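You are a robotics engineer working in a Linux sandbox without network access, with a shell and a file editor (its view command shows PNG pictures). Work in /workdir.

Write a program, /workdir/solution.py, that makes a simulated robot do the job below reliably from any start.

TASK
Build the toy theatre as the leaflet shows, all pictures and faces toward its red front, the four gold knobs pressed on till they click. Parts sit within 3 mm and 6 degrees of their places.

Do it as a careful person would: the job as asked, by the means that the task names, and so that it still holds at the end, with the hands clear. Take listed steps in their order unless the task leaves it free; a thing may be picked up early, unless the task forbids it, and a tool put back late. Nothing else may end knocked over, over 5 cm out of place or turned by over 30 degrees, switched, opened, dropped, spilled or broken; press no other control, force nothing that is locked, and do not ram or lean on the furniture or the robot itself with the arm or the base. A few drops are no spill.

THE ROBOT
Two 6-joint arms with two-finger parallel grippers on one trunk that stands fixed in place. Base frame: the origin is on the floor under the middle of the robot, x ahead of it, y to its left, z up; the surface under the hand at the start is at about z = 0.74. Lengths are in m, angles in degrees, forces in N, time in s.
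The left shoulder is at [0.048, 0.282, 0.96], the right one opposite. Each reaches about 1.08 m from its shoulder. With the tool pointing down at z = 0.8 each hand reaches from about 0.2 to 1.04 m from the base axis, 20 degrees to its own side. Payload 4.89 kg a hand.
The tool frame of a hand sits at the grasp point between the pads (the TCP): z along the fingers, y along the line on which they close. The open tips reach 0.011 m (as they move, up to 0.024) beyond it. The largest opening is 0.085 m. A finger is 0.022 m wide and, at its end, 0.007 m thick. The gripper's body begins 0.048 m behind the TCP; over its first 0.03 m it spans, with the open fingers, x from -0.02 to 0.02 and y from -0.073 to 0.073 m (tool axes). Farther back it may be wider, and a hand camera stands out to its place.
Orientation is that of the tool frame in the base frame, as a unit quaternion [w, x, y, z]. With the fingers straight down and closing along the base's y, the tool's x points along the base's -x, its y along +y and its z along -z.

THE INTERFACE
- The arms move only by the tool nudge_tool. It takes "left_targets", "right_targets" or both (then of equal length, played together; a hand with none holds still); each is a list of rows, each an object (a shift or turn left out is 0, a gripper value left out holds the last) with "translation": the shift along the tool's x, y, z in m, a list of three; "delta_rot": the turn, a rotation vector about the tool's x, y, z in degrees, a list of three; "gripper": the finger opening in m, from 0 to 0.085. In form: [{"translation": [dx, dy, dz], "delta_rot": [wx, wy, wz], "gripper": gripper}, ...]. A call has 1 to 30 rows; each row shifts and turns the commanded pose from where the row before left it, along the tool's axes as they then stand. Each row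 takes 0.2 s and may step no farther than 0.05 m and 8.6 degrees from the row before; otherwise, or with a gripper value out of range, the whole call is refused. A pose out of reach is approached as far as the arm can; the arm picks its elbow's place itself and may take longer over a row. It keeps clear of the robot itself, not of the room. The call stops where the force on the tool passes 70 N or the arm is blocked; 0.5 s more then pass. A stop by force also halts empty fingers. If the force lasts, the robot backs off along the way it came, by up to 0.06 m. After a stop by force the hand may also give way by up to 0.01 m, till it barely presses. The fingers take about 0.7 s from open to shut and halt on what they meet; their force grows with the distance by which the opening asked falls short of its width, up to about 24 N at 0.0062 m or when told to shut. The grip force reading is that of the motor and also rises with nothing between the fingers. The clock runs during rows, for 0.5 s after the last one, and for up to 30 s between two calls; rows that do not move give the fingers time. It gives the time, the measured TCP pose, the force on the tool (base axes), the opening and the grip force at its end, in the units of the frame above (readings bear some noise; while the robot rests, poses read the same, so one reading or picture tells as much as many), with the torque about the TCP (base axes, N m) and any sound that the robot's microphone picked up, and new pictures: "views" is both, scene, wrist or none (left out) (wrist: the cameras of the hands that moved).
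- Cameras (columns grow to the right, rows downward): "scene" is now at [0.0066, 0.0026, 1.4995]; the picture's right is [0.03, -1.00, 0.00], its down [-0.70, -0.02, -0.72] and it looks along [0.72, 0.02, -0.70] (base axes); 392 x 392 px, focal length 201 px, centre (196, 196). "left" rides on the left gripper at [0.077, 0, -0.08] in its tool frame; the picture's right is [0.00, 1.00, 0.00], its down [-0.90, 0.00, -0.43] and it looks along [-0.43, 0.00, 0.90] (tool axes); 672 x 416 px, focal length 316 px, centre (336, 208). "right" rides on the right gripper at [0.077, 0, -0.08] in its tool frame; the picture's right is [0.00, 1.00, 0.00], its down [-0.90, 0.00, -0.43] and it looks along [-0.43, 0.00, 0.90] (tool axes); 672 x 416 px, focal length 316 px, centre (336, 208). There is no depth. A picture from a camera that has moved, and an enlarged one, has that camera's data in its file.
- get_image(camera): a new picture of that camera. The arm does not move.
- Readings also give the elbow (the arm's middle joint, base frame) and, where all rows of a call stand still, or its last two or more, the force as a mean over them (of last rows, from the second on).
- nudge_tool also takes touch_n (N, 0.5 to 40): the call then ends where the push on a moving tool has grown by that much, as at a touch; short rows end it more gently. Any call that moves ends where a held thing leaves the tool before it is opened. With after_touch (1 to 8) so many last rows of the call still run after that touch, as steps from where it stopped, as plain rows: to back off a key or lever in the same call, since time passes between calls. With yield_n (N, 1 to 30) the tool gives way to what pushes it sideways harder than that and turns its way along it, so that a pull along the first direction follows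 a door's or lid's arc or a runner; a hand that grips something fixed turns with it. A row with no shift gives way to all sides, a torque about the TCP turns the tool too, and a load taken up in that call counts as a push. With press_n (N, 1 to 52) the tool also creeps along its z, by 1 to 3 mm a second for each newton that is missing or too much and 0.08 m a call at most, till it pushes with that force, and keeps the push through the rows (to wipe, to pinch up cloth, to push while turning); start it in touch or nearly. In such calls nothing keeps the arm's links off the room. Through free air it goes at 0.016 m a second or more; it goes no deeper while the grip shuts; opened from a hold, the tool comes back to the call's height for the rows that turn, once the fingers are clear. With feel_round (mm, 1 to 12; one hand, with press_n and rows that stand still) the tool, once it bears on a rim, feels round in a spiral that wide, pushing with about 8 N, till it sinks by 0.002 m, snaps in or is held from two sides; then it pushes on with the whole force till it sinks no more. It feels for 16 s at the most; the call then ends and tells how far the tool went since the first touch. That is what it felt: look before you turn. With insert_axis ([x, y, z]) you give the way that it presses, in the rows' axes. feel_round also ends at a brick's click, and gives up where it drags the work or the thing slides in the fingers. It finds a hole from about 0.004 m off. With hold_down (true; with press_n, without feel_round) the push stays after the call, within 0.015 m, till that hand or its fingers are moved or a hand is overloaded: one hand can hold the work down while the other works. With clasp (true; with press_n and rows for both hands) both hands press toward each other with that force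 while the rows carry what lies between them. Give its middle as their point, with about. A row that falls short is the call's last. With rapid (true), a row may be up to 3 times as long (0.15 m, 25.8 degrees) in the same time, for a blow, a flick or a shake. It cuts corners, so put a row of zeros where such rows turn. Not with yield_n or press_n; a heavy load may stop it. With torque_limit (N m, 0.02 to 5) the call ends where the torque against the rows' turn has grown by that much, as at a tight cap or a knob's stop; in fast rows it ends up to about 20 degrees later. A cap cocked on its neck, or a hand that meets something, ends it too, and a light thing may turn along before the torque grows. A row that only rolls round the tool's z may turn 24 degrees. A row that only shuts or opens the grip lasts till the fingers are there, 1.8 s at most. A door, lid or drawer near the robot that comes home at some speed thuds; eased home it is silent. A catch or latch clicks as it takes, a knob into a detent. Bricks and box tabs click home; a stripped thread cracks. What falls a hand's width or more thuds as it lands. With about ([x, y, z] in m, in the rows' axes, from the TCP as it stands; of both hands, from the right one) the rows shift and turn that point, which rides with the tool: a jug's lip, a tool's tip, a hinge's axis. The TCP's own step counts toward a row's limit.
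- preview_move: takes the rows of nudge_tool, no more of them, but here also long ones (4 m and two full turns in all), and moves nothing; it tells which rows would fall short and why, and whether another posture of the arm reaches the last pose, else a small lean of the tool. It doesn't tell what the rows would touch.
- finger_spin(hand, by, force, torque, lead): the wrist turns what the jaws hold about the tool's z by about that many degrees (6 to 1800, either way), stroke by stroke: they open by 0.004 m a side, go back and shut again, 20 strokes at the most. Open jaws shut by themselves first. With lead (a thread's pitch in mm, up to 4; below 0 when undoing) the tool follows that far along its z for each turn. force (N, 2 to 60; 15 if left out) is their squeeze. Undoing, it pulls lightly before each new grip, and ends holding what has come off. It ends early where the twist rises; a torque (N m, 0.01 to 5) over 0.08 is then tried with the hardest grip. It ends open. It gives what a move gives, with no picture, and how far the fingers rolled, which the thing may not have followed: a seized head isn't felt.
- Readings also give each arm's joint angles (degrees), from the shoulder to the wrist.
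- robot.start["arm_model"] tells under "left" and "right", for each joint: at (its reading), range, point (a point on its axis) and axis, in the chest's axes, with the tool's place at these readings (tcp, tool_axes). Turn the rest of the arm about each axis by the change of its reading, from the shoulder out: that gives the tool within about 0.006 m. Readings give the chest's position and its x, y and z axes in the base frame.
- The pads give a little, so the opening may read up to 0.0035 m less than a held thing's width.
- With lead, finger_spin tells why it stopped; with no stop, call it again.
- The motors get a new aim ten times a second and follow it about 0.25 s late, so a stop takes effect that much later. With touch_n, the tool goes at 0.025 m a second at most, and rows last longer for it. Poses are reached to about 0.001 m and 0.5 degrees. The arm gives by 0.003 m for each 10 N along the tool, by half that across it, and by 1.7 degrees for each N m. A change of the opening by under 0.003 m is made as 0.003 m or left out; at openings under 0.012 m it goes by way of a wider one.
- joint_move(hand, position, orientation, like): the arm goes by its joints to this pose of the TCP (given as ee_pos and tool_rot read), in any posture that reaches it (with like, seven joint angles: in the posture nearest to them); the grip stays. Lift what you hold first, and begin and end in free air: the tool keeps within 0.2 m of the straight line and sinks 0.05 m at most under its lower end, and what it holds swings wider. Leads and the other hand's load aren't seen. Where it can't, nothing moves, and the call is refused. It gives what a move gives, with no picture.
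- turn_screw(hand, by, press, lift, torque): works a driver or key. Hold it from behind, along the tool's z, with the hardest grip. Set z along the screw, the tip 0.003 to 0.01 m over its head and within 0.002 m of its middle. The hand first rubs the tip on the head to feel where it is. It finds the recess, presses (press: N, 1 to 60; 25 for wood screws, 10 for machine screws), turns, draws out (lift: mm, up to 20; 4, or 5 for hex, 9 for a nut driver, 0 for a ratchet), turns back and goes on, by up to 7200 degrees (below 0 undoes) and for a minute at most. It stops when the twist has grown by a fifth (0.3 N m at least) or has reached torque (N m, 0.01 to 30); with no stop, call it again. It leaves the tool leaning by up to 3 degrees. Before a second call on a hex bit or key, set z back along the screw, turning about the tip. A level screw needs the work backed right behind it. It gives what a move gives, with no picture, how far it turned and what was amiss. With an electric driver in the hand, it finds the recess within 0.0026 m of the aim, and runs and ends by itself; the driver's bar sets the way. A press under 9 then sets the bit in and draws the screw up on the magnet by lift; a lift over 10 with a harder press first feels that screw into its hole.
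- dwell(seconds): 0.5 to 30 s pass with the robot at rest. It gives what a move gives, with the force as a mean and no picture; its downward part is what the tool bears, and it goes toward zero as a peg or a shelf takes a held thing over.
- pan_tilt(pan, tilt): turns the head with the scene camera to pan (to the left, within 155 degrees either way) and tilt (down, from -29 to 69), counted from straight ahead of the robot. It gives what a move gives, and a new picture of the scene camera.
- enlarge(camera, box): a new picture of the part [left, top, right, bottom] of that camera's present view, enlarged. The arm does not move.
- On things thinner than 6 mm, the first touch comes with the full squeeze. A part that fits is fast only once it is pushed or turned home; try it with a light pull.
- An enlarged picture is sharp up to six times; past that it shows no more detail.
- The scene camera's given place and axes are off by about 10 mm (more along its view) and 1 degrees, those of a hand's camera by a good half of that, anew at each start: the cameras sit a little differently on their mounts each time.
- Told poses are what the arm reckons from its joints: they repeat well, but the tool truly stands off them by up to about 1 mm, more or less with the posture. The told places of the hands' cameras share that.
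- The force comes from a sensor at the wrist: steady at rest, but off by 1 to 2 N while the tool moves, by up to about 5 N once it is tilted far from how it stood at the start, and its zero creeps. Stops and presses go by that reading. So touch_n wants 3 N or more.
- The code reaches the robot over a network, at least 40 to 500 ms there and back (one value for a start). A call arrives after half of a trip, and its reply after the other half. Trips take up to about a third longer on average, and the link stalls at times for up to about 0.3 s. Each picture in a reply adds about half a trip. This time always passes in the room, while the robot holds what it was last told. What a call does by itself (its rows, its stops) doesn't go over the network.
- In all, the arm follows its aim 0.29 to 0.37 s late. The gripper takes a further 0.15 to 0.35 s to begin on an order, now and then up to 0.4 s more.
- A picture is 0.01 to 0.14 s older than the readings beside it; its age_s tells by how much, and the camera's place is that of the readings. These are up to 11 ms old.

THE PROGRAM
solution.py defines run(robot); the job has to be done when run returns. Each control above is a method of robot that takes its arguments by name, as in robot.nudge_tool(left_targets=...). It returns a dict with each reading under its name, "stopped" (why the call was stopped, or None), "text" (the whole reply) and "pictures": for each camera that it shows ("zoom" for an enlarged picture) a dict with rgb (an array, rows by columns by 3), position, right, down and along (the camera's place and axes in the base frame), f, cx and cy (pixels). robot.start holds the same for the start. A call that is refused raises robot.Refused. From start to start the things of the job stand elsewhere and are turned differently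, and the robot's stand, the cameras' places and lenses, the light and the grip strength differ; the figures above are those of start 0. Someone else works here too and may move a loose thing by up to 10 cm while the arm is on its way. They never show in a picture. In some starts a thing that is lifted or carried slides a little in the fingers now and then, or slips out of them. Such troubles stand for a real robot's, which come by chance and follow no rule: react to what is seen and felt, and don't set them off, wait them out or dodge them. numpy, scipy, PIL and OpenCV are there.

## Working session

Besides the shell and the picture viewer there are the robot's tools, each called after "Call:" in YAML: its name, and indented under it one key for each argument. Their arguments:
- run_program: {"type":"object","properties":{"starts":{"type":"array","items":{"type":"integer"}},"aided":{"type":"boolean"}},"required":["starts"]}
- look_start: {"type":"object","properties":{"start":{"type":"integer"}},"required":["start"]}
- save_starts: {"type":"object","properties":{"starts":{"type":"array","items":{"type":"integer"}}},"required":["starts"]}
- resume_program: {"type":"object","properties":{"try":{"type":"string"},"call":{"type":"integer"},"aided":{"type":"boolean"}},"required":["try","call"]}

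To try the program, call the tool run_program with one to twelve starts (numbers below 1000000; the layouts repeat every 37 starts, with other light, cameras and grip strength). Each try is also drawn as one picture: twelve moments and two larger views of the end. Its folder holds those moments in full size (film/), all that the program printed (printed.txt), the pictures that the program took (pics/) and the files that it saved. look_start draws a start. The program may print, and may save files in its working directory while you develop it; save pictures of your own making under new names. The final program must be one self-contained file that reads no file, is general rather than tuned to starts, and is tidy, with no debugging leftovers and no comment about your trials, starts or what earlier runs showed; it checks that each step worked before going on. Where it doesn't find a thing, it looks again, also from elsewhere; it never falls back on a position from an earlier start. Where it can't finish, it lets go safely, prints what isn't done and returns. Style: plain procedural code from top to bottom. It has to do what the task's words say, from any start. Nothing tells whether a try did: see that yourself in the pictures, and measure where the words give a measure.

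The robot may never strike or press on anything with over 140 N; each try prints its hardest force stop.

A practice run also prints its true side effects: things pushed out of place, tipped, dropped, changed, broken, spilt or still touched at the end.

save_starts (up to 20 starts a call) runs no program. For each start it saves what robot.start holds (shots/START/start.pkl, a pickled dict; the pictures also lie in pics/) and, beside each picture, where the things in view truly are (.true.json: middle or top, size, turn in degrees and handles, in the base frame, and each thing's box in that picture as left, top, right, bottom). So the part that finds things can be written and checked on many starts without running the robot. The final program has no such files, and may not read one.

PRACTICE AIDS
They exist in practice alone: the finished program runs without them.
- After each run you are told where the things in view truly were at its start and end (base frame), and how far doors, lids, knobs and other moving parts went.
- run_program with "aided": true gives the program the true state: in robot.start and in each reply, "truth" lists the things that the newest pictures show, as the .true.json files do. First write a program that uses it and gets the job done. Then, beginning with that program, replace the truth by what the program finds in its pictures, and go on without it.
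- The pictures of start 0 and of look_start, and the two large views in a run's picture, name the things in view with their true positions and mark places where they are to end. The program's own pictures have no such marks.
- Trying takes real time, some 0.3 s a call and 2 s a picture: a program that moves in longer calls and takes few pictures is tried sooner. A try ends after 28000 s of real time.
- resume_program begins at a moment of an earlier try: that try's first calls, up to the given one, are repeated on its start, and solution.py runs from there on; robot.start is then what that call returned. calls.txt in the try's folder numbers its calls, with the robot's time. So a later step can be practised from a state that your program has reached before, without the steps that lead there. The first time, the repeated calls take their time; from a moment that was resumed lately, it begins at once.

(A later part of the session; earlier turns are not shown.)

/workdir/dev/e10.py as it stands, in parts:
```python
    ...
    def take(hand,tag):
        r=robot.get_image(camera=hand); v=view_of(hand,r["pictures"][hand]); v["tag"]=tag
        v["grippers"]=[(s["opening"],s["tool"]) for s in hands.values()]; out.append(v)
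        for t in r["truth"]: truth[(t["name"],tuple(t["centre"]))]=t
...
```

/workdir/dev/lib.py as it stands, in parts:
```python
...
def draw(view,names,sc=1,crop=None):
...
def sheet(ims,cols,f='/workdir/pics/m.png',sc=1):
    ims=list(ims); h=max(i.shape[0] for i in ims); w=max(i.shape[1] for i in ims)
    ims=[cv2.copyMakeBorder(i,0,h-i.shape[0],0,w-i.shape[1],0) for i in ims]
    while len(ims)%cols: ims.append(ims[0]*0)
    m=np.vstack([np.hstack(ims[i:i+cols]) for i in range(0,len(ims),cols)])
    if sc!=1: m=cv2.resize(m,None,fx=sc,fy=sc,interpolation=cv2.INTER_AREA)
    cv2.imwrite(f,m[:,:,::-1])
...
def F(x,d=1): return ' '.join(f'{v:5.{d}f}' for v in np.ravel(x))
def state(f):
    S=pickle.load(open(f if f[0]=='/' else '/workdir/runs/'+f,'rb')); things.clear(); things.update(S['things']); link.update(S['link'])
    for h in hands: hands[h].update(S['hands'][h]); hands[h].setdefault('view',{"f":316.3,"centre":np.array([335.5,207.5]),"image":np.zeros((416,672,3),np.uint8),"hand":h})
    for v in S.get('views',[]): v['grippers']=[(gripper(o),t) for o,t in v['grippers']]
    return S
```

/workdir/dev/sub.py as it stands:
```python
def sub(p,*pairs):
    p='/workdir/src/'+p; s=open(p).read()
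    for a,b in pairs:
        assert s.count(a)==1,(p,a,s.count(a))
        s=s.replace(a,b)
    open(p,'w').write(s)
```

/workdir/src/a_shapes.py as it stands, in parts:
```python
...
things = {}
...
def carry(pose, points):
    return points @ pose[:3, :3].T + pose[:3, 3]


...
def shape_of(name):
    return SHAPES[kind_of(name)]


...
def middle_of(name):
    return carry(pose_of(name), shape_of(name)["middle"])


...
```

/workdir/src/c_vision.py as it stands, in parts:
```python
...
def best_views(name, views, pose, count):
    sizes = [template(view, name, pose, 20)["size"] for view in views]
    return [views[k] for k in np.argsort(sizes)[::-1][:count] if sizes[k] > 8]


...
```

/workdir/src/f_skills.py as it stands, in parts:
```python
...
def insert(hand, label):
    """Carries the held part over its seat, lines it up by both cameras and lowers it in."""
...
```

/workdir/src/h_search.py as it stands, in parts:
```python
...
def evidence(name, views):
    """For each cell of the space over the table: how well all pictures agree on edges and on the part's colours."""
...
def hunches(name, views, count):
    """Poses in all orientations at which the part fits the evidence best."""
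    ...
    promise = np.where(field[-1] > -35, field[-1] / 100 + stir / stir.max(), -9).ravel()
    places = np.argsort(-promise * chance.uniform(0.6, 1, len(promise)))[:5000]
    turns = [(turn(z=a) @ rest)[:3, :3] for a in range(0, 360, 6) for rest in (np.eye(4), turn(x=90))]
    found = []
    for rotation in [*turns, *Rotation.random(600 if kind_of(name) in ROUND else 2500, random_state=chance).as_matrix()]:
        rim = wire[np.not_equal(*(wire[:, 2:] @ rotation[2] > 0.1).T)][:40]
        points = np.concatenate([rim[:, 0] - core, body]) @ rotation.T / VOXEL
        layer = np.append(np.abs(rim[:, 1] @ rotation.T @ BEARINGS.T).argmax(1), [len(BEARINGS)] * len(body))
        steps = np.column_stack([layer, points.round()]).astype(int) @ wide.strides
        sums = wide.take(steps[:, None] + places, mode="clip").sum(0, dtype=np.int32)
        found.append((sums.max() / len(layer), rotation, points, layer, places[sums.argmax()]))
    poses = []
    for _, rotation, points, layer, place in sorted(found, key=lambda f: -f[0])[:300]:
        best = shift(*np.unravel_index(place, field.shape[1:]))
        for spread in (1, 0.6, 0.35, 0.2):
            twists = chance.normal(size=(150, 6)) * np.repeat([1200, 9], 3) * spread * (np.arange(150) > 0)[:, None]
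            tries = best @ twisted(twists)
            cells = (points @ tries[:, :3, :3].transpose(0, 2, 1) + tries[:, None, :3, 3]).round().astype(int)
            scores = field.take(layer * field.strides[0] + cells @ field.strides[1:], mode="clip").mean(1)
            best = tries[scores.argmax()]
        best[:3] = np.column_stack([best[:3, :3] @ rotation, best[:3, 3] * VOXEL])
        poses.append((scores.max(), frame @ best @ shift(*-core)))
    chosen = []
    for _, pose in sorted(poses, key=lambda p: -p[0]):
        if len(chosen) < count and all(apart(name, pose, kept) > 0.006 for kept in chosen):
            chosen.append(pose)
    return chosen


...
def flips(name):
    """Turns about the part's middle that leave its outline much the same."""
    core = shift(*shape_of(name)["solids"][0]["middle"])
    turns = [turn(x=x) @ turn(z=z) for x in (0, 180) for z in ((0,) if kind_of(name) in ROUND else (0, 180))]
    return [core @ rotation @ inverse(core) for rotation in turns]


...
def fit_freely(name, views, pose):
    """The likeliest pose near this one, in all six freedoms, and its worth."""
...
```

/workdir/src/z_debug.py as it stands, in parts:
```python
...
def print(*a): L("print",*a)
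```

```bash
cd /workdir; sed -n 255,275p src/c_vision.py; cat dev/ds.py; cat dev/lib.py; cat dev/sh.py; ls runs | tail -30; cat dev/x_drop.py
```

```text
            if u["names"]:
                frame = pose_of(u["names"][0]) @ u["pivot"]
                for name in u["names"]:
                    things[name]["pose"] = frame @ twisted(step[None])[0] @ inverse(frame) @ pose_of(name)
            for view in u["views"]:
                view["camera"] = view["camera"] @ twisted(step[None])[0]
    return (np.sqrt(np.diag(np.linalg.inv(normal))) * spread).reshape(-1, 6)


def adjust(views, names, unknowns, reaches=(6, 4, 3)):
    for reach in reaches:
        errors = solve([matches(view, name, pose_of(name), reach) for view in views for name in names],
                       unknowns, reach / 2)
    return errors


def seen(name, views):
    return likeness([template(view, name, pose_of(name)) for view in views], pose_of(name)[None])[0]


# ---------------------------------------------------------------- finding things on the table
"""ds.py glob k... : search on drop dumps"""
exec(open('/workdir/dev/lib.py').read())
FS=sorted(glob.glob('/workdir/runs/'+sys.argv[1]+'*/d0*.pkl'))
for k in map(int,sys.argv[2:]):
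    S=state(FS[k]); V=S['views']; name=S['name']; t=time.time()
    pose,sc=search(name,V); things[name]={'pose':pose}
    print(k,name,f'{sc:.2f} seen {seen(name,best_views(name,V,pose,6)):.2f} mid',F(middle_of(name),3),'up',F(pose[2,:3],2),f'ov {overlap(name,pose)*1000:.1f} low {1000*(cloud_of(name)[:,2].min()-TABLE):.1f} {time.time()-t:.0f}s',flush=True)
    ims=[draw(v,[name],2 if shape_of(name)['radius']<.08 else 1,(230,230)) for v in (best_views(name,V,pose,2)+V)[:2]]
    im=np.hstack(ims); im=np.clip(im*(140/np.median(im)),0,255).astype(np.uint8); cv2.putText(im,f"{k} {sc:.2f}",(3,16),0,.6,(0,0,255),2)
    cv2.imwrite(f'/workdir/runs/ds_{k:02d}.jpg',im[:,:,::-1])
import pickle,sys,time,glob,os
os.environ.setdefault('OMP_NUM_THREADS','1')
for _f in sorted(glob.glob('/workdir/src/[a-y]_*.py')): exec(compile(open(_f).read(),_f,'exec'))
np.set_printoptions(precision=3,suppress=True,linewidth=170)
STARTS=[0,1,2,3,6,7,9,12,13,14,16,18]
def load(s):
    d=pickle.load(open(f'/workdir/runs/013_start{s}/data.pkl','rb'))
    things.clear()
    for h in hands.values(): h['true']=np.eye(4); h['white']=np.ones(3,np.float32)
    for v in d['views']: v['grippers']=[(gripper(o),t) for o,t in v['grippers']]
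    return d['views'],d['truth']
PAL=np.array([[160,160,160],[230,170,80],[255,0,0],[255,120,200],[130,0,200],[0,80,255],[0,180,0],[0,0,0]],np.uint8)
def draw(view,names,sc=1,crop=None):
    im=cv2.resize(view['image'],None,fx=sc,fy=sc,interpolation=cv2.INTER_CUBIC); allp=[]
    for n in names:
        sh=template(view,n,pose_of(n),600)
        p=(project(view,carry(pose_of(n),sh['points']))+.5)*sc-.5; allp.append(p)
        for q,w in zip(p,sh['weight']):
            cv2.circle(im,(int(round(q[0]*16)),int(round(q[1]*16))),10 if sc>1 else 4,(0,255,255) if w>.5 else (255,255,0),-1,cv2.LINE_8,4)
    if crop:
        c=np.concatenate(allp); c=(c.min(0)+c.max(0))/2 if len(c) else np.array([0,0])
        im=cv2.getRectSubPix(im,crop,(float(round(c[0]))+.5*(1-crop[0]%2),float(round(c[1]))+.5*(1-crop[1]%2)))
    return im
def sheet(ims,cols,f='/workdir/pics/m.png',sc=1):
    ims=list(ims); h=max(i.shape[0] for i in ims); w=max(i.shape[1] for i in ims)
    ims=[cv2.copyMakeBorder(i,0,h-i.shape[0],0,w-i.shape[1],0) for i in ims]
    while len(ims)%cols: ims.append(ims[0]*0)
    m=np.vstack([np.hstack(ims[i:i+cols]) for i in range(0,len(ims),cols)])
    if sc!=1: m=cv2.resize(m,None,fx=sc,fy=sc,interpolation=cv2.INTER_AREA)
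    cv2.imwrite(f,m[:,:,::-1])
def loadcal(s):
    V,T=load(s); P,H=pickle.load(open('/workdir/dev/cal13.pkl','rb'))[s]
    for h in hands: hands[h]['true'],hands[h]['white']=H[h]
    for v in V: v['camera']=v['told']@hands[v['hand']]['true']
    things['stage']={'pose':P}
    return V,T
def offsets(m):
    "per matched point: local point, local 3D shift (mm, in the local xy plane or z) that explains the miss"
    v=m['view']; P=pose_of(m['name']); X=carry(P,m['points']); miss=((m['pixels']-project(v,X))*m['across']).sum(1)
    g=np.stack([((project(v,X+1e-6*P[:3,k])-project(v,X))*m['across']).sum(1) for k in range(3)],1)*1e3
    return m['points']*1000,miss,g,m['weight']
NAMES={'toadstool flat':'toadstool','hill flat':'hill','fir tree flat':'fir','apple tree flat':'apple tree','castle backdrop':'backdrop','curtain flat':'curtain','theatre post':'post','star gable':'gable','back bar':'back bar','post knob':'knob','theatre stage':'stage'}
def kind_true(t):
    if t['name']=='peg doll': return {55:'queen',64:'wizard',52:'green doll'}[round(max(t['size'])*1000)]
    return NAMES.get(t['name'])
def from_truth(T):
    n={}
    for t in T:
        k=kind_true(t)
        if k is None or k=='stage': continue
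        name=k
        if k in('curtain','post','knob'): n[k]=n.get(k,0)+1; name=f'{k} {n[k]}'
        things[name]={'pose':shift(*t['centre'])@turn(z=t['yaw'])@shift(*-SHAPES[k]['middle'])}
    things['left rack']={'pose':pose_of('hill')@mm(0,40,-6)}
    c=np.mean([pose_of(f'post {i}')[:3,3] for i in (1,2,3,4)],0)
    things['right rack']={'pose':shift(c[0],c[1],TABLE)@turn(z=heading(pose_of('post 1')))@mm(0,40,0)}
def ortho(V,z,x0=.2,x1=1.35,y0=-.75,y1=.75,res=.002):
    P=np.stack(np.meshgrid(np.arange(x1,x0,-res),np.arange(y1,y0,-res),[z],indexing='ij'),-1)[:,:,0]
    acc=0;W=1e-6
    for v in V:
        p=project(v,P); w=in_frame(v,p)*(lookup(develop(v)['labels'],p)!=DARK)*((v['camera'][2,3]-z)/length(P-v['camera'][:3,3]))**12
        acc=acc+cv2.remap(v['image'],p.astype(np.float32),None,1)*w[...,None]; W=W+w
    return (acc/W[...,None]).astype(np.uint8)
def loadm(f):
    d=pickle.load(open(f,'rb')); things.clear(); things.update(d['things']); link.update(d['link'])
    for h in hands: hands[h].update(d['hands'][h])
    for v in d.get('views',[]): v['grippers']=[(gripper(o),t) for o,t in v['grippers']]
    return d.get('views'),d.get('args')
def F(x,d=1): return ' '.join(f'{v:5.{d}f}' for v in np.ravel(x))
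def state(f):
    S=pickle.load(open(f if f[0]=='/' else '/workdir/runs/'+f,'rb')); things.clear(); things.update(S['things']); link.update(S['link'])
    for h in hands: hands[h].update(S['hands'][h]); hands[h].setdefault('view',{"f":316.3,"centre":np.array([335.5,207.5]),"image":np.zeros((416,672,3),np.uint8),"hand":h})
    for v in S.get('views',[]): v['grippers']=[(gripper(o),t) for o,t in v['grippers']]
    return S
"""sh.py cols scale file..."""
import sys,glob,cv2,numpy as np
ims=[cv2.imread(sorted(glob.glob('/workdir/runs/'+f+'*.jpg'))[0]) for f in sys.argv[3:]]; cols=int(sys.argv[1])
h=max(i.shape[0] for i in ims); w=max(i.shape[1] for i in ims)
ims=[cv2.copyMakeBorder(i,0,h-i.shape[0],0,w-i.shape[1],0) for i in ims]
while len(ims)%cols: ims.append(ims[0]*0)
m=np.vstack([np.hstack(ims[i:i+cols]) for i in range(0,len(ims),cols)]); s=float(sys.argv[2])
cv2.imwrite('/workdir/pics/m.png',cv2.resize(m,None,fx=s,fy=s,interpolation=cv2.INTER_AREA))
019_start9
020_start0
020_start1
020_start12
020_start13
020_start14
020_start16
020_start18
020_start3
020_start6
020_start7
020_start9
021_start16
021_start18
021_start3
021_start6
021_start7
021_start9
022_start10
022_start11
022_start15
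022_start17
022_start19
022_start4
022_start5
022_start8
ds_08.jpg
ds_09.jpg
ds_15.jpg
ds_16.jpg
_insert=insert; _D={}
def _record(name,where):
    clear_hands(); V=overview(); ov=len(V)
    for hand,state in hands.items():
        n=0
        for bearing,slant in ((0,12),(70,35),(-70,35),(150,30),(0,40),(-150,30)):
            pose=drawn_in(hand,view_from(np.array([*where[:2],TABLE+.02]),.36,bearing*state["side"],slant))
            if n<3 and route(hand,pose,17):
                travel(hand,pose); V.append(photo(hand)); n+=1
        park(hand)
    pickle.dump({**_state(),"views":[_slim(v) for v in V],"name":name,"where":where},open(f"d{_n['calls']:04d}.pkl","wb"))
def insert(hand,label):
    if not _D:
        rng=_D["rng"]=np.random.default_rng(int(abs(hands["left"]["true"][0,3])*1e7)); K=list(SEATS)
        _D["drop"]=set(rng.choice(K[:10],3,replace=False))|set([rng.choice(K[10:14],2,replace=False),K[14:16],rng.choice(K[16:],2,replace=False),rng.choice(K[16:],2,replace=False)][rng.integers(4)])
        L("drops",sorted(map(str,_D["drop"])))
    if label not in _D["drop"]: return _insert(hand,label)
    name=hands[hand]["load"]; away=inverse(hands[hand]["hold"]); around=obstacles(hand,idle=parking(other(hand)))
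    park(other(hand))
    tool=max((p@away for p in alike(kind_of(name),seat_pose(label))),key=lambda t:ease(hand,t,.02,.05,around)-0.0003*abs(posture(hand,t)[1]))
    stops=route(hand,shift(z=SEATS[label]["depth"]+.028)@tool); ends=[coordinates(hand,p) for p in (hands[hand]["tool"],*stops)]
    path=[p for a,b in zip(ends,ends[1:]) for p in between(a,b,.04,8)]; k=int(_D["rng"].uniform(.05,1)*len(path))+1
    rows=rows_along([hands[hand]["tool"],*path[:k]]); send(hand,rows); where=middle_of(name); hands[hand]["load"]=None
    fingers(hand,hands[hand]["opening"]+.012); del things[name]; L(" dropped",name,_f(where,3),k,len(path))
    _record(name,where); raise StopIteration
def turn_to_front(name): pass
def _run(robot):
    wake(robot); survey(); persist(make_room)
    for label in SEATS:
        if not all(map(sitter,SEATS[label]["on"])) or "knob" in label and not (sitter("gable") and sitter("back bar")): continue
        for attempt in range(2):
            try:
                if attempt: clear_hands(); look_again()
                work_on(label); break
            except StopIteration: break
            except RuntimeError as e: print(e)
        if any(s["load"] for s in hands.values()): break
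    for hand in hands: park(hand)
```

```bash
cd /workdir/dev; (python3 ds.py 020 0 1 2 3 4 5 6 7 8 9 10 > /tmp/a.txt 2>&1 &  python3 ds.py 020 11 12 13 14 15 16 17 18 19 20 21 > /tmp/b.txt 2>&1; wait); cat /tmp/a.txt /tmp/b.txt; python3 sh.py 4 0.85 ds_00 ds_01 ds_02 ds_03 ds_04 ds_05 ds_06 ds_07 ds_08 ds_09 ds_10 ds_11 ds_12 ds_13 ds_14 ds_15 ds_16 ds_17 ds_18 ds_19 ds_20 ds_21
```

```text
0 green doll 1.39 seen 0.94 mid 0.795 -0.059 0.792 up  0.01  0.01  1.00 ov 0.1 low 25.9 11s
1 apple tree 0.48 seen 0.39 mid 0.786 -0.025 0.823 up  0.58  0.14 -0.80 ov -7.4 low 34.6 19s
2 fir 0.47 seen 0.45 mid 0.849 0.066 0.792 up -0.06  0.78 -0.62 ov 0.6 low 15.9 17s
3 hill 0.59 seen 0.58 mid 0.828 0.056 0.753 up  0.18  0.21 -0.96 ov 3.9 low -18.1 18s
4 apple tree 1.27 seen 0.91 mid 0.792 0.150 0.778 up  0.87  0.02  0.50 ov -1.0 low 1.5 16s
5 curtain 1 1.37 seen 0.96 mid 0.693 -0.161 0.743 up -0.04  1.00  0.01 ov -5.5 low -1.0 17s
6 wizard 1.21 seen 0.84 mid 0.730 -0.195 0.798 up -0.01  0.01  1.00 ov -0.0 low 26.0 12s
7 queen 1.38 seen 0.93 mid 0.960 -0.089 0.769 up -0.02 -0.01  1.00 ov -30.0 low 0.8 10s
8 apple tree 0.70 seen 0.58 mid 0.743 -0.133 0.798 up -0.91  0.35 -0.25 ov 1.6 low 25.6 16s
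9 queen 1.40 seen 0.94 mid 0.855 0.083 0.752 up -0.93 -0.36 -0.04 ov -30.0 low 0.4 11s
10 apple tree 0.61 seen 0.49 mid 0.861 0.034 0.754 up  0.95  0.32  0.01 ov -0.4 low -12.6 15s
11 backdrop 0.39 seen 0.34 mid 0.899 -0.020 0.793 up -0.50  0.86 -0.05 ov -10.7 low 0.4 19s
12 green doll 0.68 seen 0.60 mid 0.860 0.368 0.788 up -0.50  0.50 -0.71 ov 2.0 low 26.9 10s
13 wizard 1.29 seen 0.91 mid 0.400 -0.402 0.753 up -1.00 -0.04 -0.04 ov -22.0 low 1.7 9s
14 toadstool 0.71 seen 0.65 mid 0.464 0.268 0.785 up -0.09  0.23 -0.97 ov -0.9 low 17.9 12s
15 apple tree 0.95 seen 0.71 mid 0.811 -0.179 0.802 up -0.17 -0.06  0.98 ov -4.9 low 6.6 15s
16 post 1 1.09 seen 0.77 mid 0.501 -0.138 0.822 up -0.01  0.00  1.00 ov -3.3 low 0.4 12s
17 green doll 1.32 seen 0.92 mid 0.445 -0.141 0.751 up -1.00  0.02 -0.07 ov -24.6 low 0.4 10s
18 queen 1.31 seen 0.92 mid 0.708 -0.245 0.752 up  0.49  0.87  0.06 ov -30.0 low -1.7 11s
19 curtain 2 1.25 seen 0.90 mid 0.519 0.012 0.787 up  1.00  0.04 -0.00 ov -1.0 low 27.0 16s
20 back bar 1.07 seen 0.85 mid 0.616 -0.150 0.747 up -0.02  0.76  0.65 ov -7.4 low -7.8 18s
21 gable 0.92 seen 0.73 mid 0.346 -0.011 0.767 up -0.06  0.02  1.00 ov -30.0 low -6.6 18s
```

View /workdir/pics/m.png

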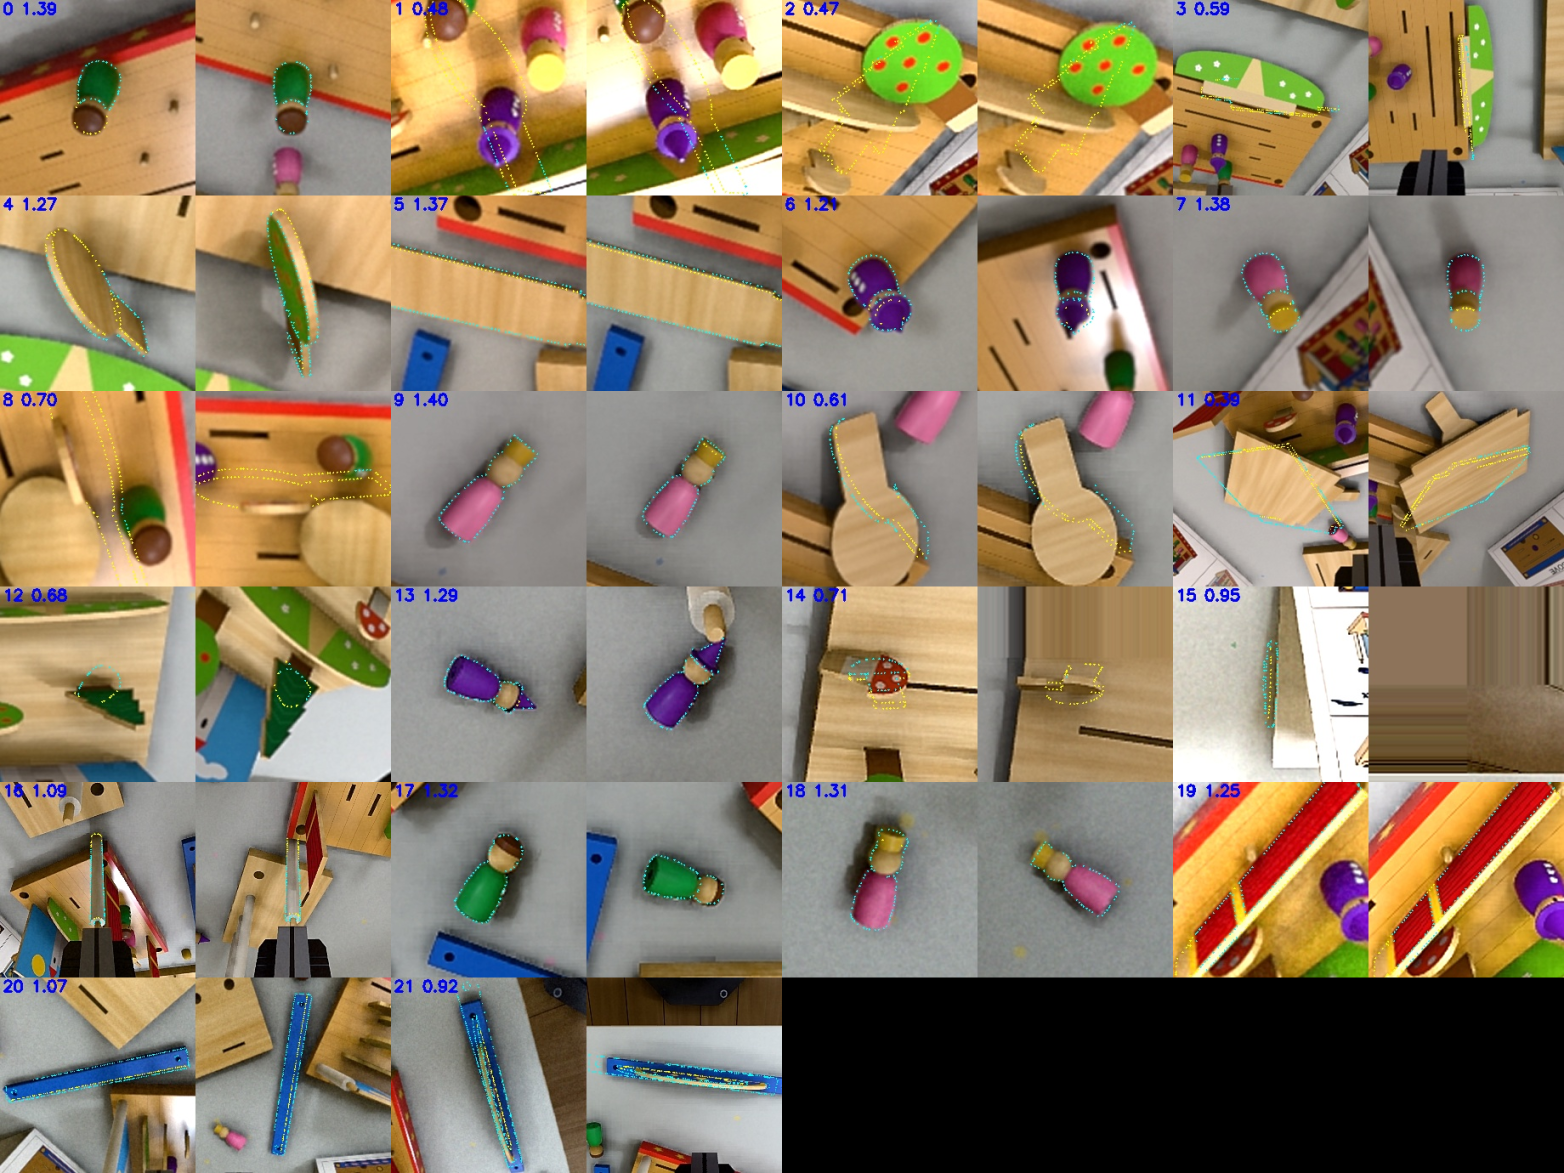

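```bash
cd /workdir/dev; ls ../runs/020_start0 | grep -v -E "^(o|m|f|s)[0-9]" ; ls ../runs/020*/d0*.pkl | cat -n; cat > dv.py <<'E'
exec(open('/workdir/dev/lib.py').read())
FS=sorted(glob.glob('/workdir/runs/020*/d0*.pkl'))
ims=[]
for k in map(int,sys.argv[1:]):
    S=state(FS[k]); V=S['views']; print(k,S['name'],F(S['where'],3),len(V))
    ims+=[np.clip(v['image']*(140/np.median(v['image'])),0,255).astype(np.uint8) for v in (V[6],V[-2],V[-1])]
sheet(ims,3,sc=.75)
E
python3 dv.py 1 2 8 15
```

```text
calls.txt
end.pkl
film
film.png
log.txt
pics
printed.txt
solution.py
v0018.pkl
v0116.pkl
     1	../runs/020_start1/d0080.pkl
     2	../runs/020_start1/d0223.pkl
     3	../runs/020_start1/d0268.pkl
     4	../runs/020_start13/d0161.pkl
     5	../runs/020_start13/d0229.pkl
     6	../runs/020_start13/d0296.pkl
     7	../runs/020_start14/d0105.pkl
     8	../runs/020_start14/d0148.pkl
     9	../runs/020_start14/d0244.pkl
    10	../runs/020_start16/d0216.pkl
    11	../runs/020_start16/d0311.pkl
    12	../runs/020_start16/d0440.pkl
    13	../runs/020_start18/d0149.pkl
    14	../runs/020_start6/d0097.pkl
    15	../runs/020_start6/d0191.pkl
    16	../runs/020_start6/d0234.pkl
    17	../runs/020_start6/d0383.pkl
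    18	../runs/020_start9/d0078.pkl
    19	../runs/020_start9/d0145.pkl
    20	../runs/020_start9/d0307.pkl
    21	../runs/020_start9/d0475.pkl
    22	../runs/020_start9/d0518.pkl
1 apple tree 0.862 0.032 0.873 12
2 fir 0.733 0.017 0.875 12
8 apple tree 0.803 -0.037 0.898 12
15 apple tree 0.561 0.129 0.899 12
```

View /workdir/pics/m.png

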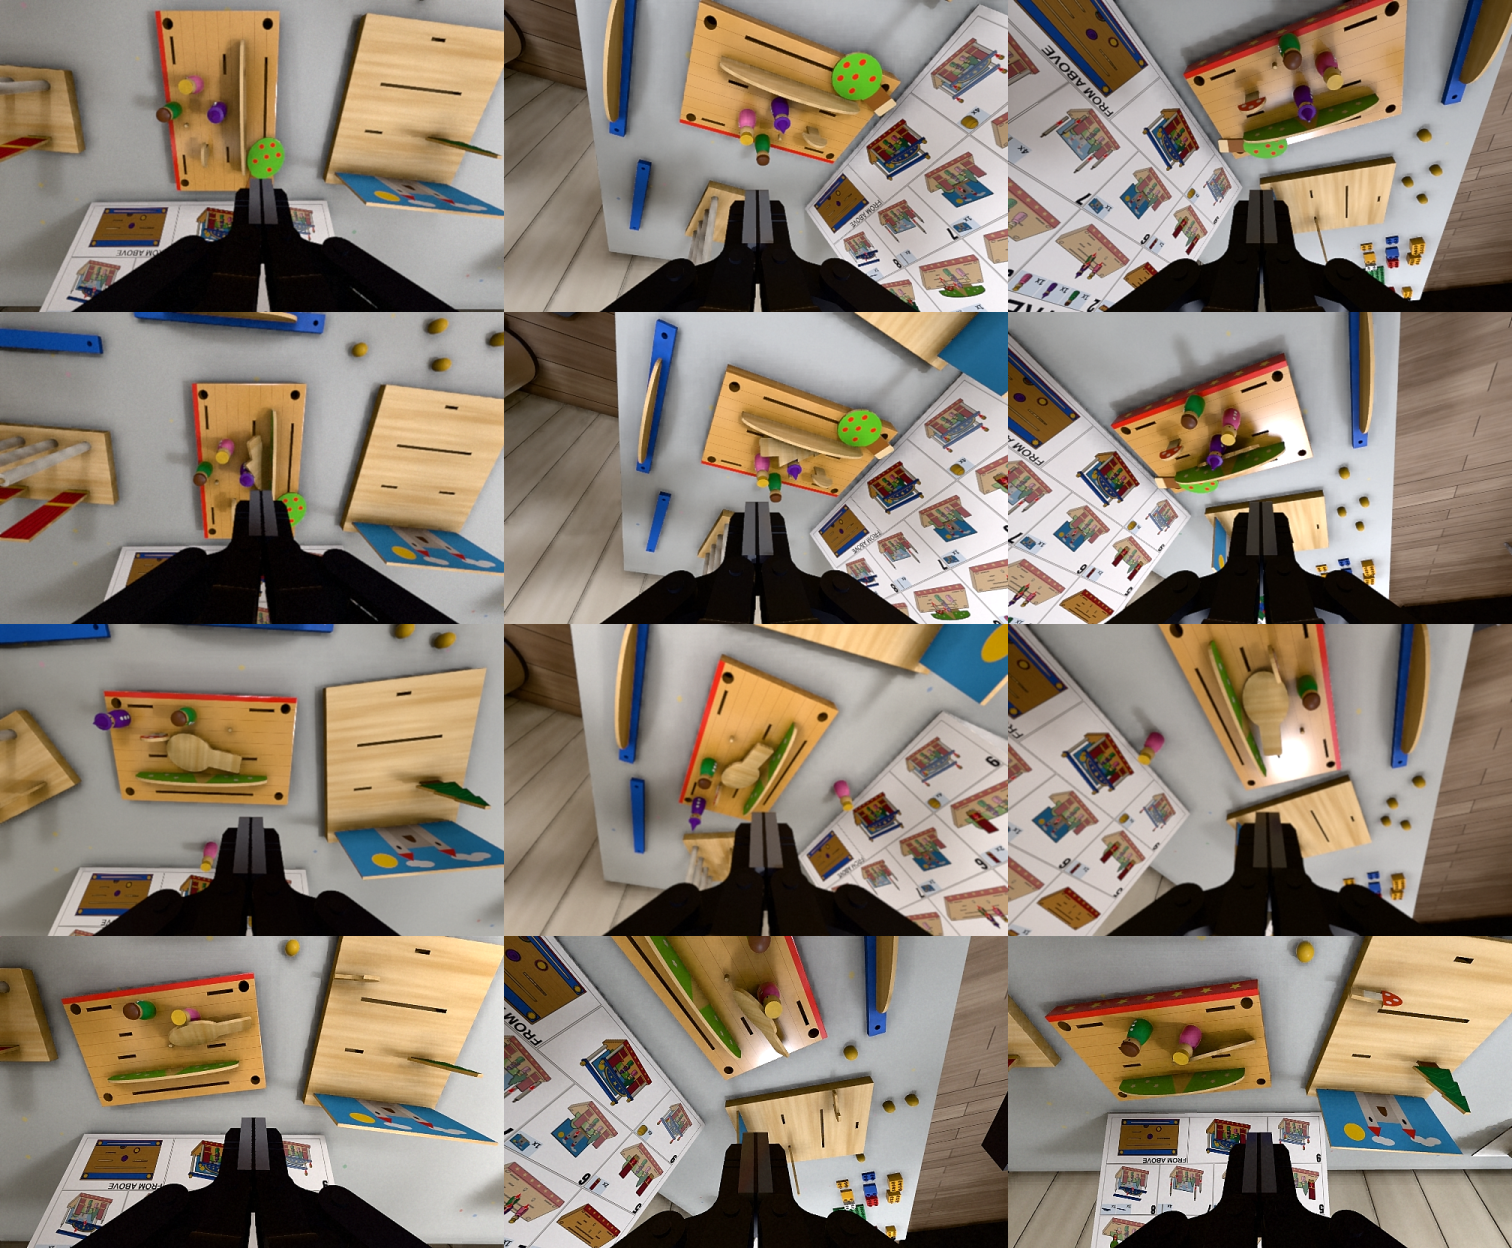

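```bash
cd /workdir/dev; cat > dh.py <<'E'
exec(open('/workdir/dev/lib.py').read())
FS=sorted(glob.glob('/workdir/runs/020*/d0*.pkl'))
ims=[]
for k in map(int,sys.argv[1:]):
    S=state(FS[k]); V=S['views']; name=S['name']
    field,frame=evidence(name,V)
    e=field[:-1].max(0); c=field[-1]
    for z in (2,6,9,12):
        a=np.clip(e[60:260,60:180,z].astype(int)*2.5,0,255).astype(np.uint8); b=c[60:260,60:180,z].astype(int)
        im=np.dstack([a,np.clip(a*.6+np.maximum(b,0)*2.5,0,255),np.clip(a*.6-np.minimum(b,0)*.8,0,255)]).astype(np.uint8)
        ims.append(cv2.resize(im.transpose(1,0,2)[::-1],None,fx=2,fy=2,interpolation=0))
    for p in hunches(name,V,6):
        q,s=fit_freely(name,V,p)
        print(k,F(carry(p,shape_of(name)['middle']),3),F(p[2,:3],2),'->',F(carry(q,shape_of(name)['middle']),3),F(q[2,:3],2),f'{s:.2f}')
sheet(ims,4)
E
python3 dh.py 1 8 10 3
```

```text
1 0.869 0.053 0.806 -0.03  0.66 -0.75 -> 0.872 0.051 0.806  0.05  0.73 -0.69 0.31
1 0.852 0.071 0.787 -0.84 -0.12  0.52 -> 0.851 0.066 0.784 -0.84 -0.14  0.53 0.03
1 0.856 0.076 0.781 -0.76 -0.33  0.57 -> 0.853 0.077 0.778 -0.70 -0.30  0.65 0.23
1 0.855 0.073 0.782  0.49  0.03 -0.87 -> 0.859 0.072 0.781  0.51 -0.01 -0.86 0.11
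1 0.869 0.075 0.787  0.26 -0.70  0.66 -> 0.871 0.081 0.791  0.20 -0.70  0.69 0.27
1 0.896 0.068 0.777  0.54 -0.76 -0.37 -> 0.897 0.064 0.776  0.50 -0.79 -0.35 0.11
8 0.795 -0.061 0.793  0.96  0.24  0.10 -> 0.795 -0.064 0.795  0.97  0.21  0.10 0.47
8 0.964 -0.096 0.767 -0.76 -0.24  0.61 -> 0.968 -0.090 0.768 -0.71 -0.29  0.64 0.34
8 0.744 -0.174 0.793  0.69  0.54  0.48 -> 0.743 -0.172 0.795  0.75  0.53  0.40 0.48
8 0.780 -0.069 0.801  0.89 -0.40 -0.22 -> 0.781 -0.070 0.802  0.89 -0.41 -0.20 0.32
8 0.798 -0.063 0.787  0.81  0.58 -0.12 -> 0.799 -0.063 0.785  0.80  0.59 -0.12 0.32
8 0.800 -0.043 0.787 -0.72 -0.68  0.11 -> 0.804 -0.045 0.787 -0.71 -0.70  0.07 0.27
10 0.840 0.031 0.782 -0.14  0.61 -0.78 -> 0.833 0.037 0.776 -0.00  0.54 -0.84 0.62
10 0.837 0.028 0.778  0.29 -0.67  0.68 -> 0.836 0.030 0.778  0.33 -0.60  0.72 0.21
10 0.833 0.034 0.775  0.87  0.37 -0.31 -> 0.833 0.028 0.772  0.84  0.44 -0.31 0.40
10 0.863 0.031 0.769  0.71  0.56  0.43 -> 0.862 0.028 0.770  0.66  0.61  0.43 0.45
10 0.846 0.040 0.765 -0.44  0.79  0.42 -> 0.854 0.027 0.764 -0.35  0.85  0.40 1.08
10 0.849 0.018 0.772  0.61 -0.52 -0.60 -> 0.852 0.014 0.774  0.59 -0.54 -0.60 0.38
3 0.799 0.073 0.754  0.12  0.31 -0.94 -> 0.797 0.069 0.758  0.12  0.34 -0.93 0.46
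3 0.825 0.068 0.763 -0.26  0.35  0.90 -> 0.822 0.066 0.764 -0.24  0.34  0.91 0.52
3 0.788 0.062 0.776 -0.18  0.62  0.76 -> 0.787 0.064 0.774 -0.19  0.66  0.73 0.43
3 0.786 0.064 0.758  0.08  0.12 -0.99 -> 0.789 0.056 0.760  0.10  0.16 -0.98 0.52
3 0.783 0.059 0.781 -0.61  0.49  0.63 -> 0.783 0.056 0.778 -0.59  0.47  0.66 0.51
3 0.804 0.045 0.796 -0.59 -0.56 -0.58 -> 0.805 0.049 0.796 -0.58 -0.59 -0.56 0.27
```

View /workdir/pics/m.png

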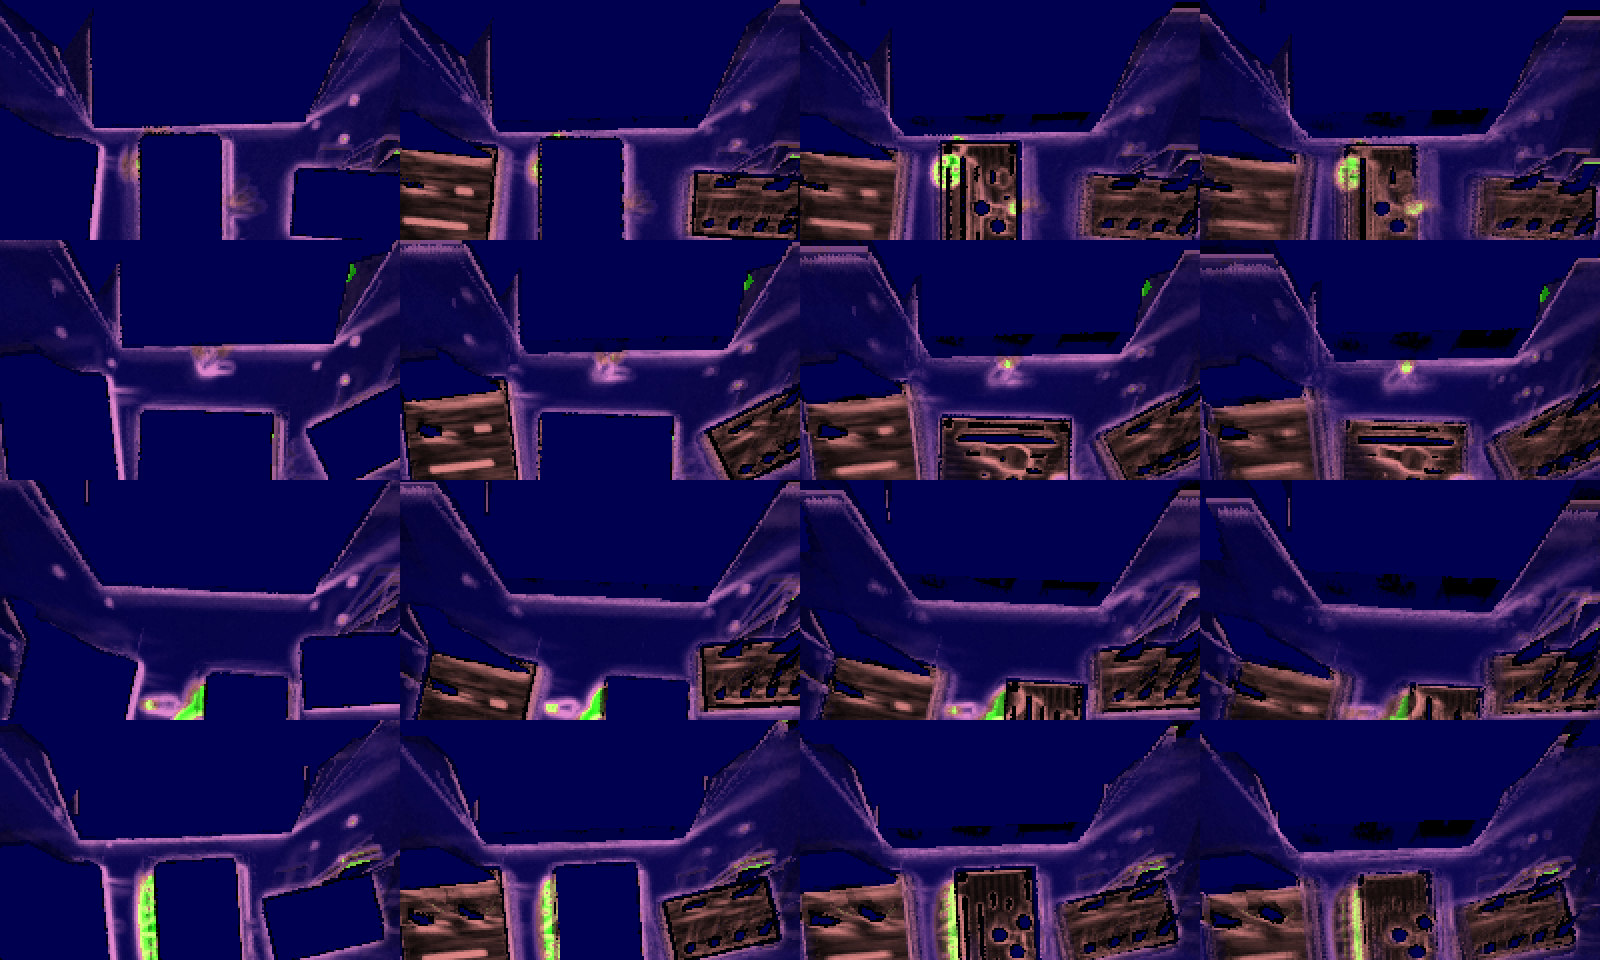

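```bash
cd /workdir/dev; cat > sub.py.bak < sub.py; cat sub.py; python3 - <<'E'
import sys; sys.path.insert(0,'/workdir/dev')
from sub import sub
sub('h_search.py',
("""        steps = np.column_stack([layer, points.round()]).astype(int) @ wide.strides
        sums = wide.take(steps[:, None] + places, mode="clip").sum(0, dtype=np.int32)
        found.append((sums.max() / len(layer), rotation, points, layer, places[sums.argmax()]))
""","""        steps = np.column_stack([layer, points.round()]).astype(int) @ wide.strides
        sums = wide.take(steps[:, None] + places, mode="clip").sum(0, dtype=np.int32)
        size = np.linalg.det(np.cov(points[:, :2].T) + 0.15 * np.cov(points[:, 2]) * np.eye(2)) ** 0.25
        found.append(((sums.max() / len(layer) - 30) * size, size, rotation, points, layer, places[sums.argmax()]))
"""),
("for _, rotation, points, layer, place in sorted(found","for _, size, rotation, points, layer, place in sorted(found"),
("poses.append((scores.max(), frame","poses.append(((scores.max() - 20) * size, frame"))
E
cat > gt.py <<'E'
exec(open('/workdir/dev/lib.py').read())
FS=sorted(glob.glob('/workdir/runs/020*/d0*.pkl'))
for k in map(int,sys.argv[1:]):
    S=state(FS[k]); V=S['views']; name=S['name']; t=time.time()
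    H=hunches(name,V,30)
    fits=[(*fit_freely(name,V,p@f),i) for i,p in enumerate(H) for f in flips(name)[:2]]
    fits.sort(key=lambda f:-f[1])
    pose,sc=max((fit_freely(name,V,p@f) for p,_,_ in fits[:3] for f in flips(name)),key=lambda f:f[1])
    pose,sc=max([(pose,sc),fit_freely(name,V,pose)],key=lambda f:f[1])
    things[name]={'pose':pose}; pickle.dump(pose,open(f'/workdir/dev/gt_{k:02d}.pkl','wb'))
    print(k,name,f'{sc:.2f}',[(f[2],round(f[1],2)) for f in fits[:4]],'mid',F(middle_of(name),3),'up',F(pose[2,:3],2),f'{time.time()-t:.0f}s',flush=True)
    ims=[draw(v,[name],2 if shape_of(name)['radius']<.08 else 1,(230,230)) for v in (best_views(name,V,pose,2)+V)[:2]]
    im=np.hstack(ims); im=np.clip(im*(140/np.median(im)),0,255).astype(np.uint8); cv2.putText(im,f"{k} {sc:.2f}",(3,16),0,.6,(0,0,255),2)
    cv2.imwrite(f'/workdir/runs/ds_{k:02d}.jpg',im[:,:,::-1])
E
(python3 gt.py 1 2 3 8 10 > /tmp/a.txt 2>&1 &  python3 gt.py 11 14 15 20 21 > /tmp/b.txt 2>&1; wait); cat /tmp/a.txt /tmp/b.txt; python3 sh.py 3 1 ds_01 ds_02 ds_03 ds_08 ds_10 ds_11 ds_14 ds_15 ds_20 ds_21
```

```text
def sub(p,*pairs):
    p='/workdir/src/'+p; s=open(p).read()
    for a,b in pairs:
        assert s.count(a)==1,(p,a,s.count(a))
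        s=s.replace(a,b)
    open(p,'w').write(s)
1 apple tree 0.69 [(7, np.float64(0.61)), (3, np.float64(0.59)), (16, np.float64(0.54)), (27, np.float64(0.53))] mid 0.849 0.073 0.790 up  0.37 -0.81 -0.46 27s
2 fir 0.75 [(26, np.float64(0.69)), (20, np.float64(0.51)), (6, np.float64(0.5)), (4, np.float64(0.49))] mid 0.889 0.066 0.775 up -0.05  0.99  0.13 28s
3 hill 1.18 [(1, np.float64(0.94)), (24, np.float64(0.71)), (18, np.float64(0.63)), (1, np.float64(0.63))] mid 0.796 0.069 0.758 up -0.01 -0.79 -0.62 32s
8 apple tree 0.73 [(4, np.float64(0.79)), (28, np.float64(0.63)), (9, np.float64(0.57)), (24, np.float64(0.56))] mid 0.792 -0.101 0.769 up -0.15  0.99 -0.07 27s
10 apple tree 1.25 [(9, np.float64(1.18)), (12, np.float64(0.8)), (9, np.float64(0.7)), (7, np.float64(0.69))] mid 0.855 0.025 0.762 up -0.24  0.91  0.34 28s
11 backdrop 0.50 [(9, np.float64(0.4)), (14, np.float64(0.39)), (23, np.float64(0.38)), (25, np.float64(0.36))] mid 0.895 0.006 0.774 up  0.36  0.93  0.09 33s
14 toadstool 1.05 [(11, np.float64(0.91)), (22, np.float64(0.82)), (10, np.float64(0.79)), (20, np.float64(0.75))] mid 0.464 0.257 0.775 up  0.95  0.05  0.30 20s
15 apple tree 1.04 [(19, np.float64(1.0)), (19, np.float64(0.87)), (14, np.float64(0.67)), (17, np.float64(0.64))] mid 0.804 -0.176 0.803 up -0.14  0.19  0.97 26s
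20 back bar 1.23 [(6, np.float64(1.17)), (14, np.float64(1.06)), (20, np.float64(1.05)), (14, np.float64(1.05))] mid 0.616 -0.150 0.748 up -0.01 -0.08  1.00 32s
21 gable 1.04 [(12, np.float64(0.95)), (12, np.float64(0.87)), (14, np.float64(0.75)), (14, np.float64(0.75))] mid 0.354 0.018 0.726 up -0.05  0.20 -0.98 31s
```

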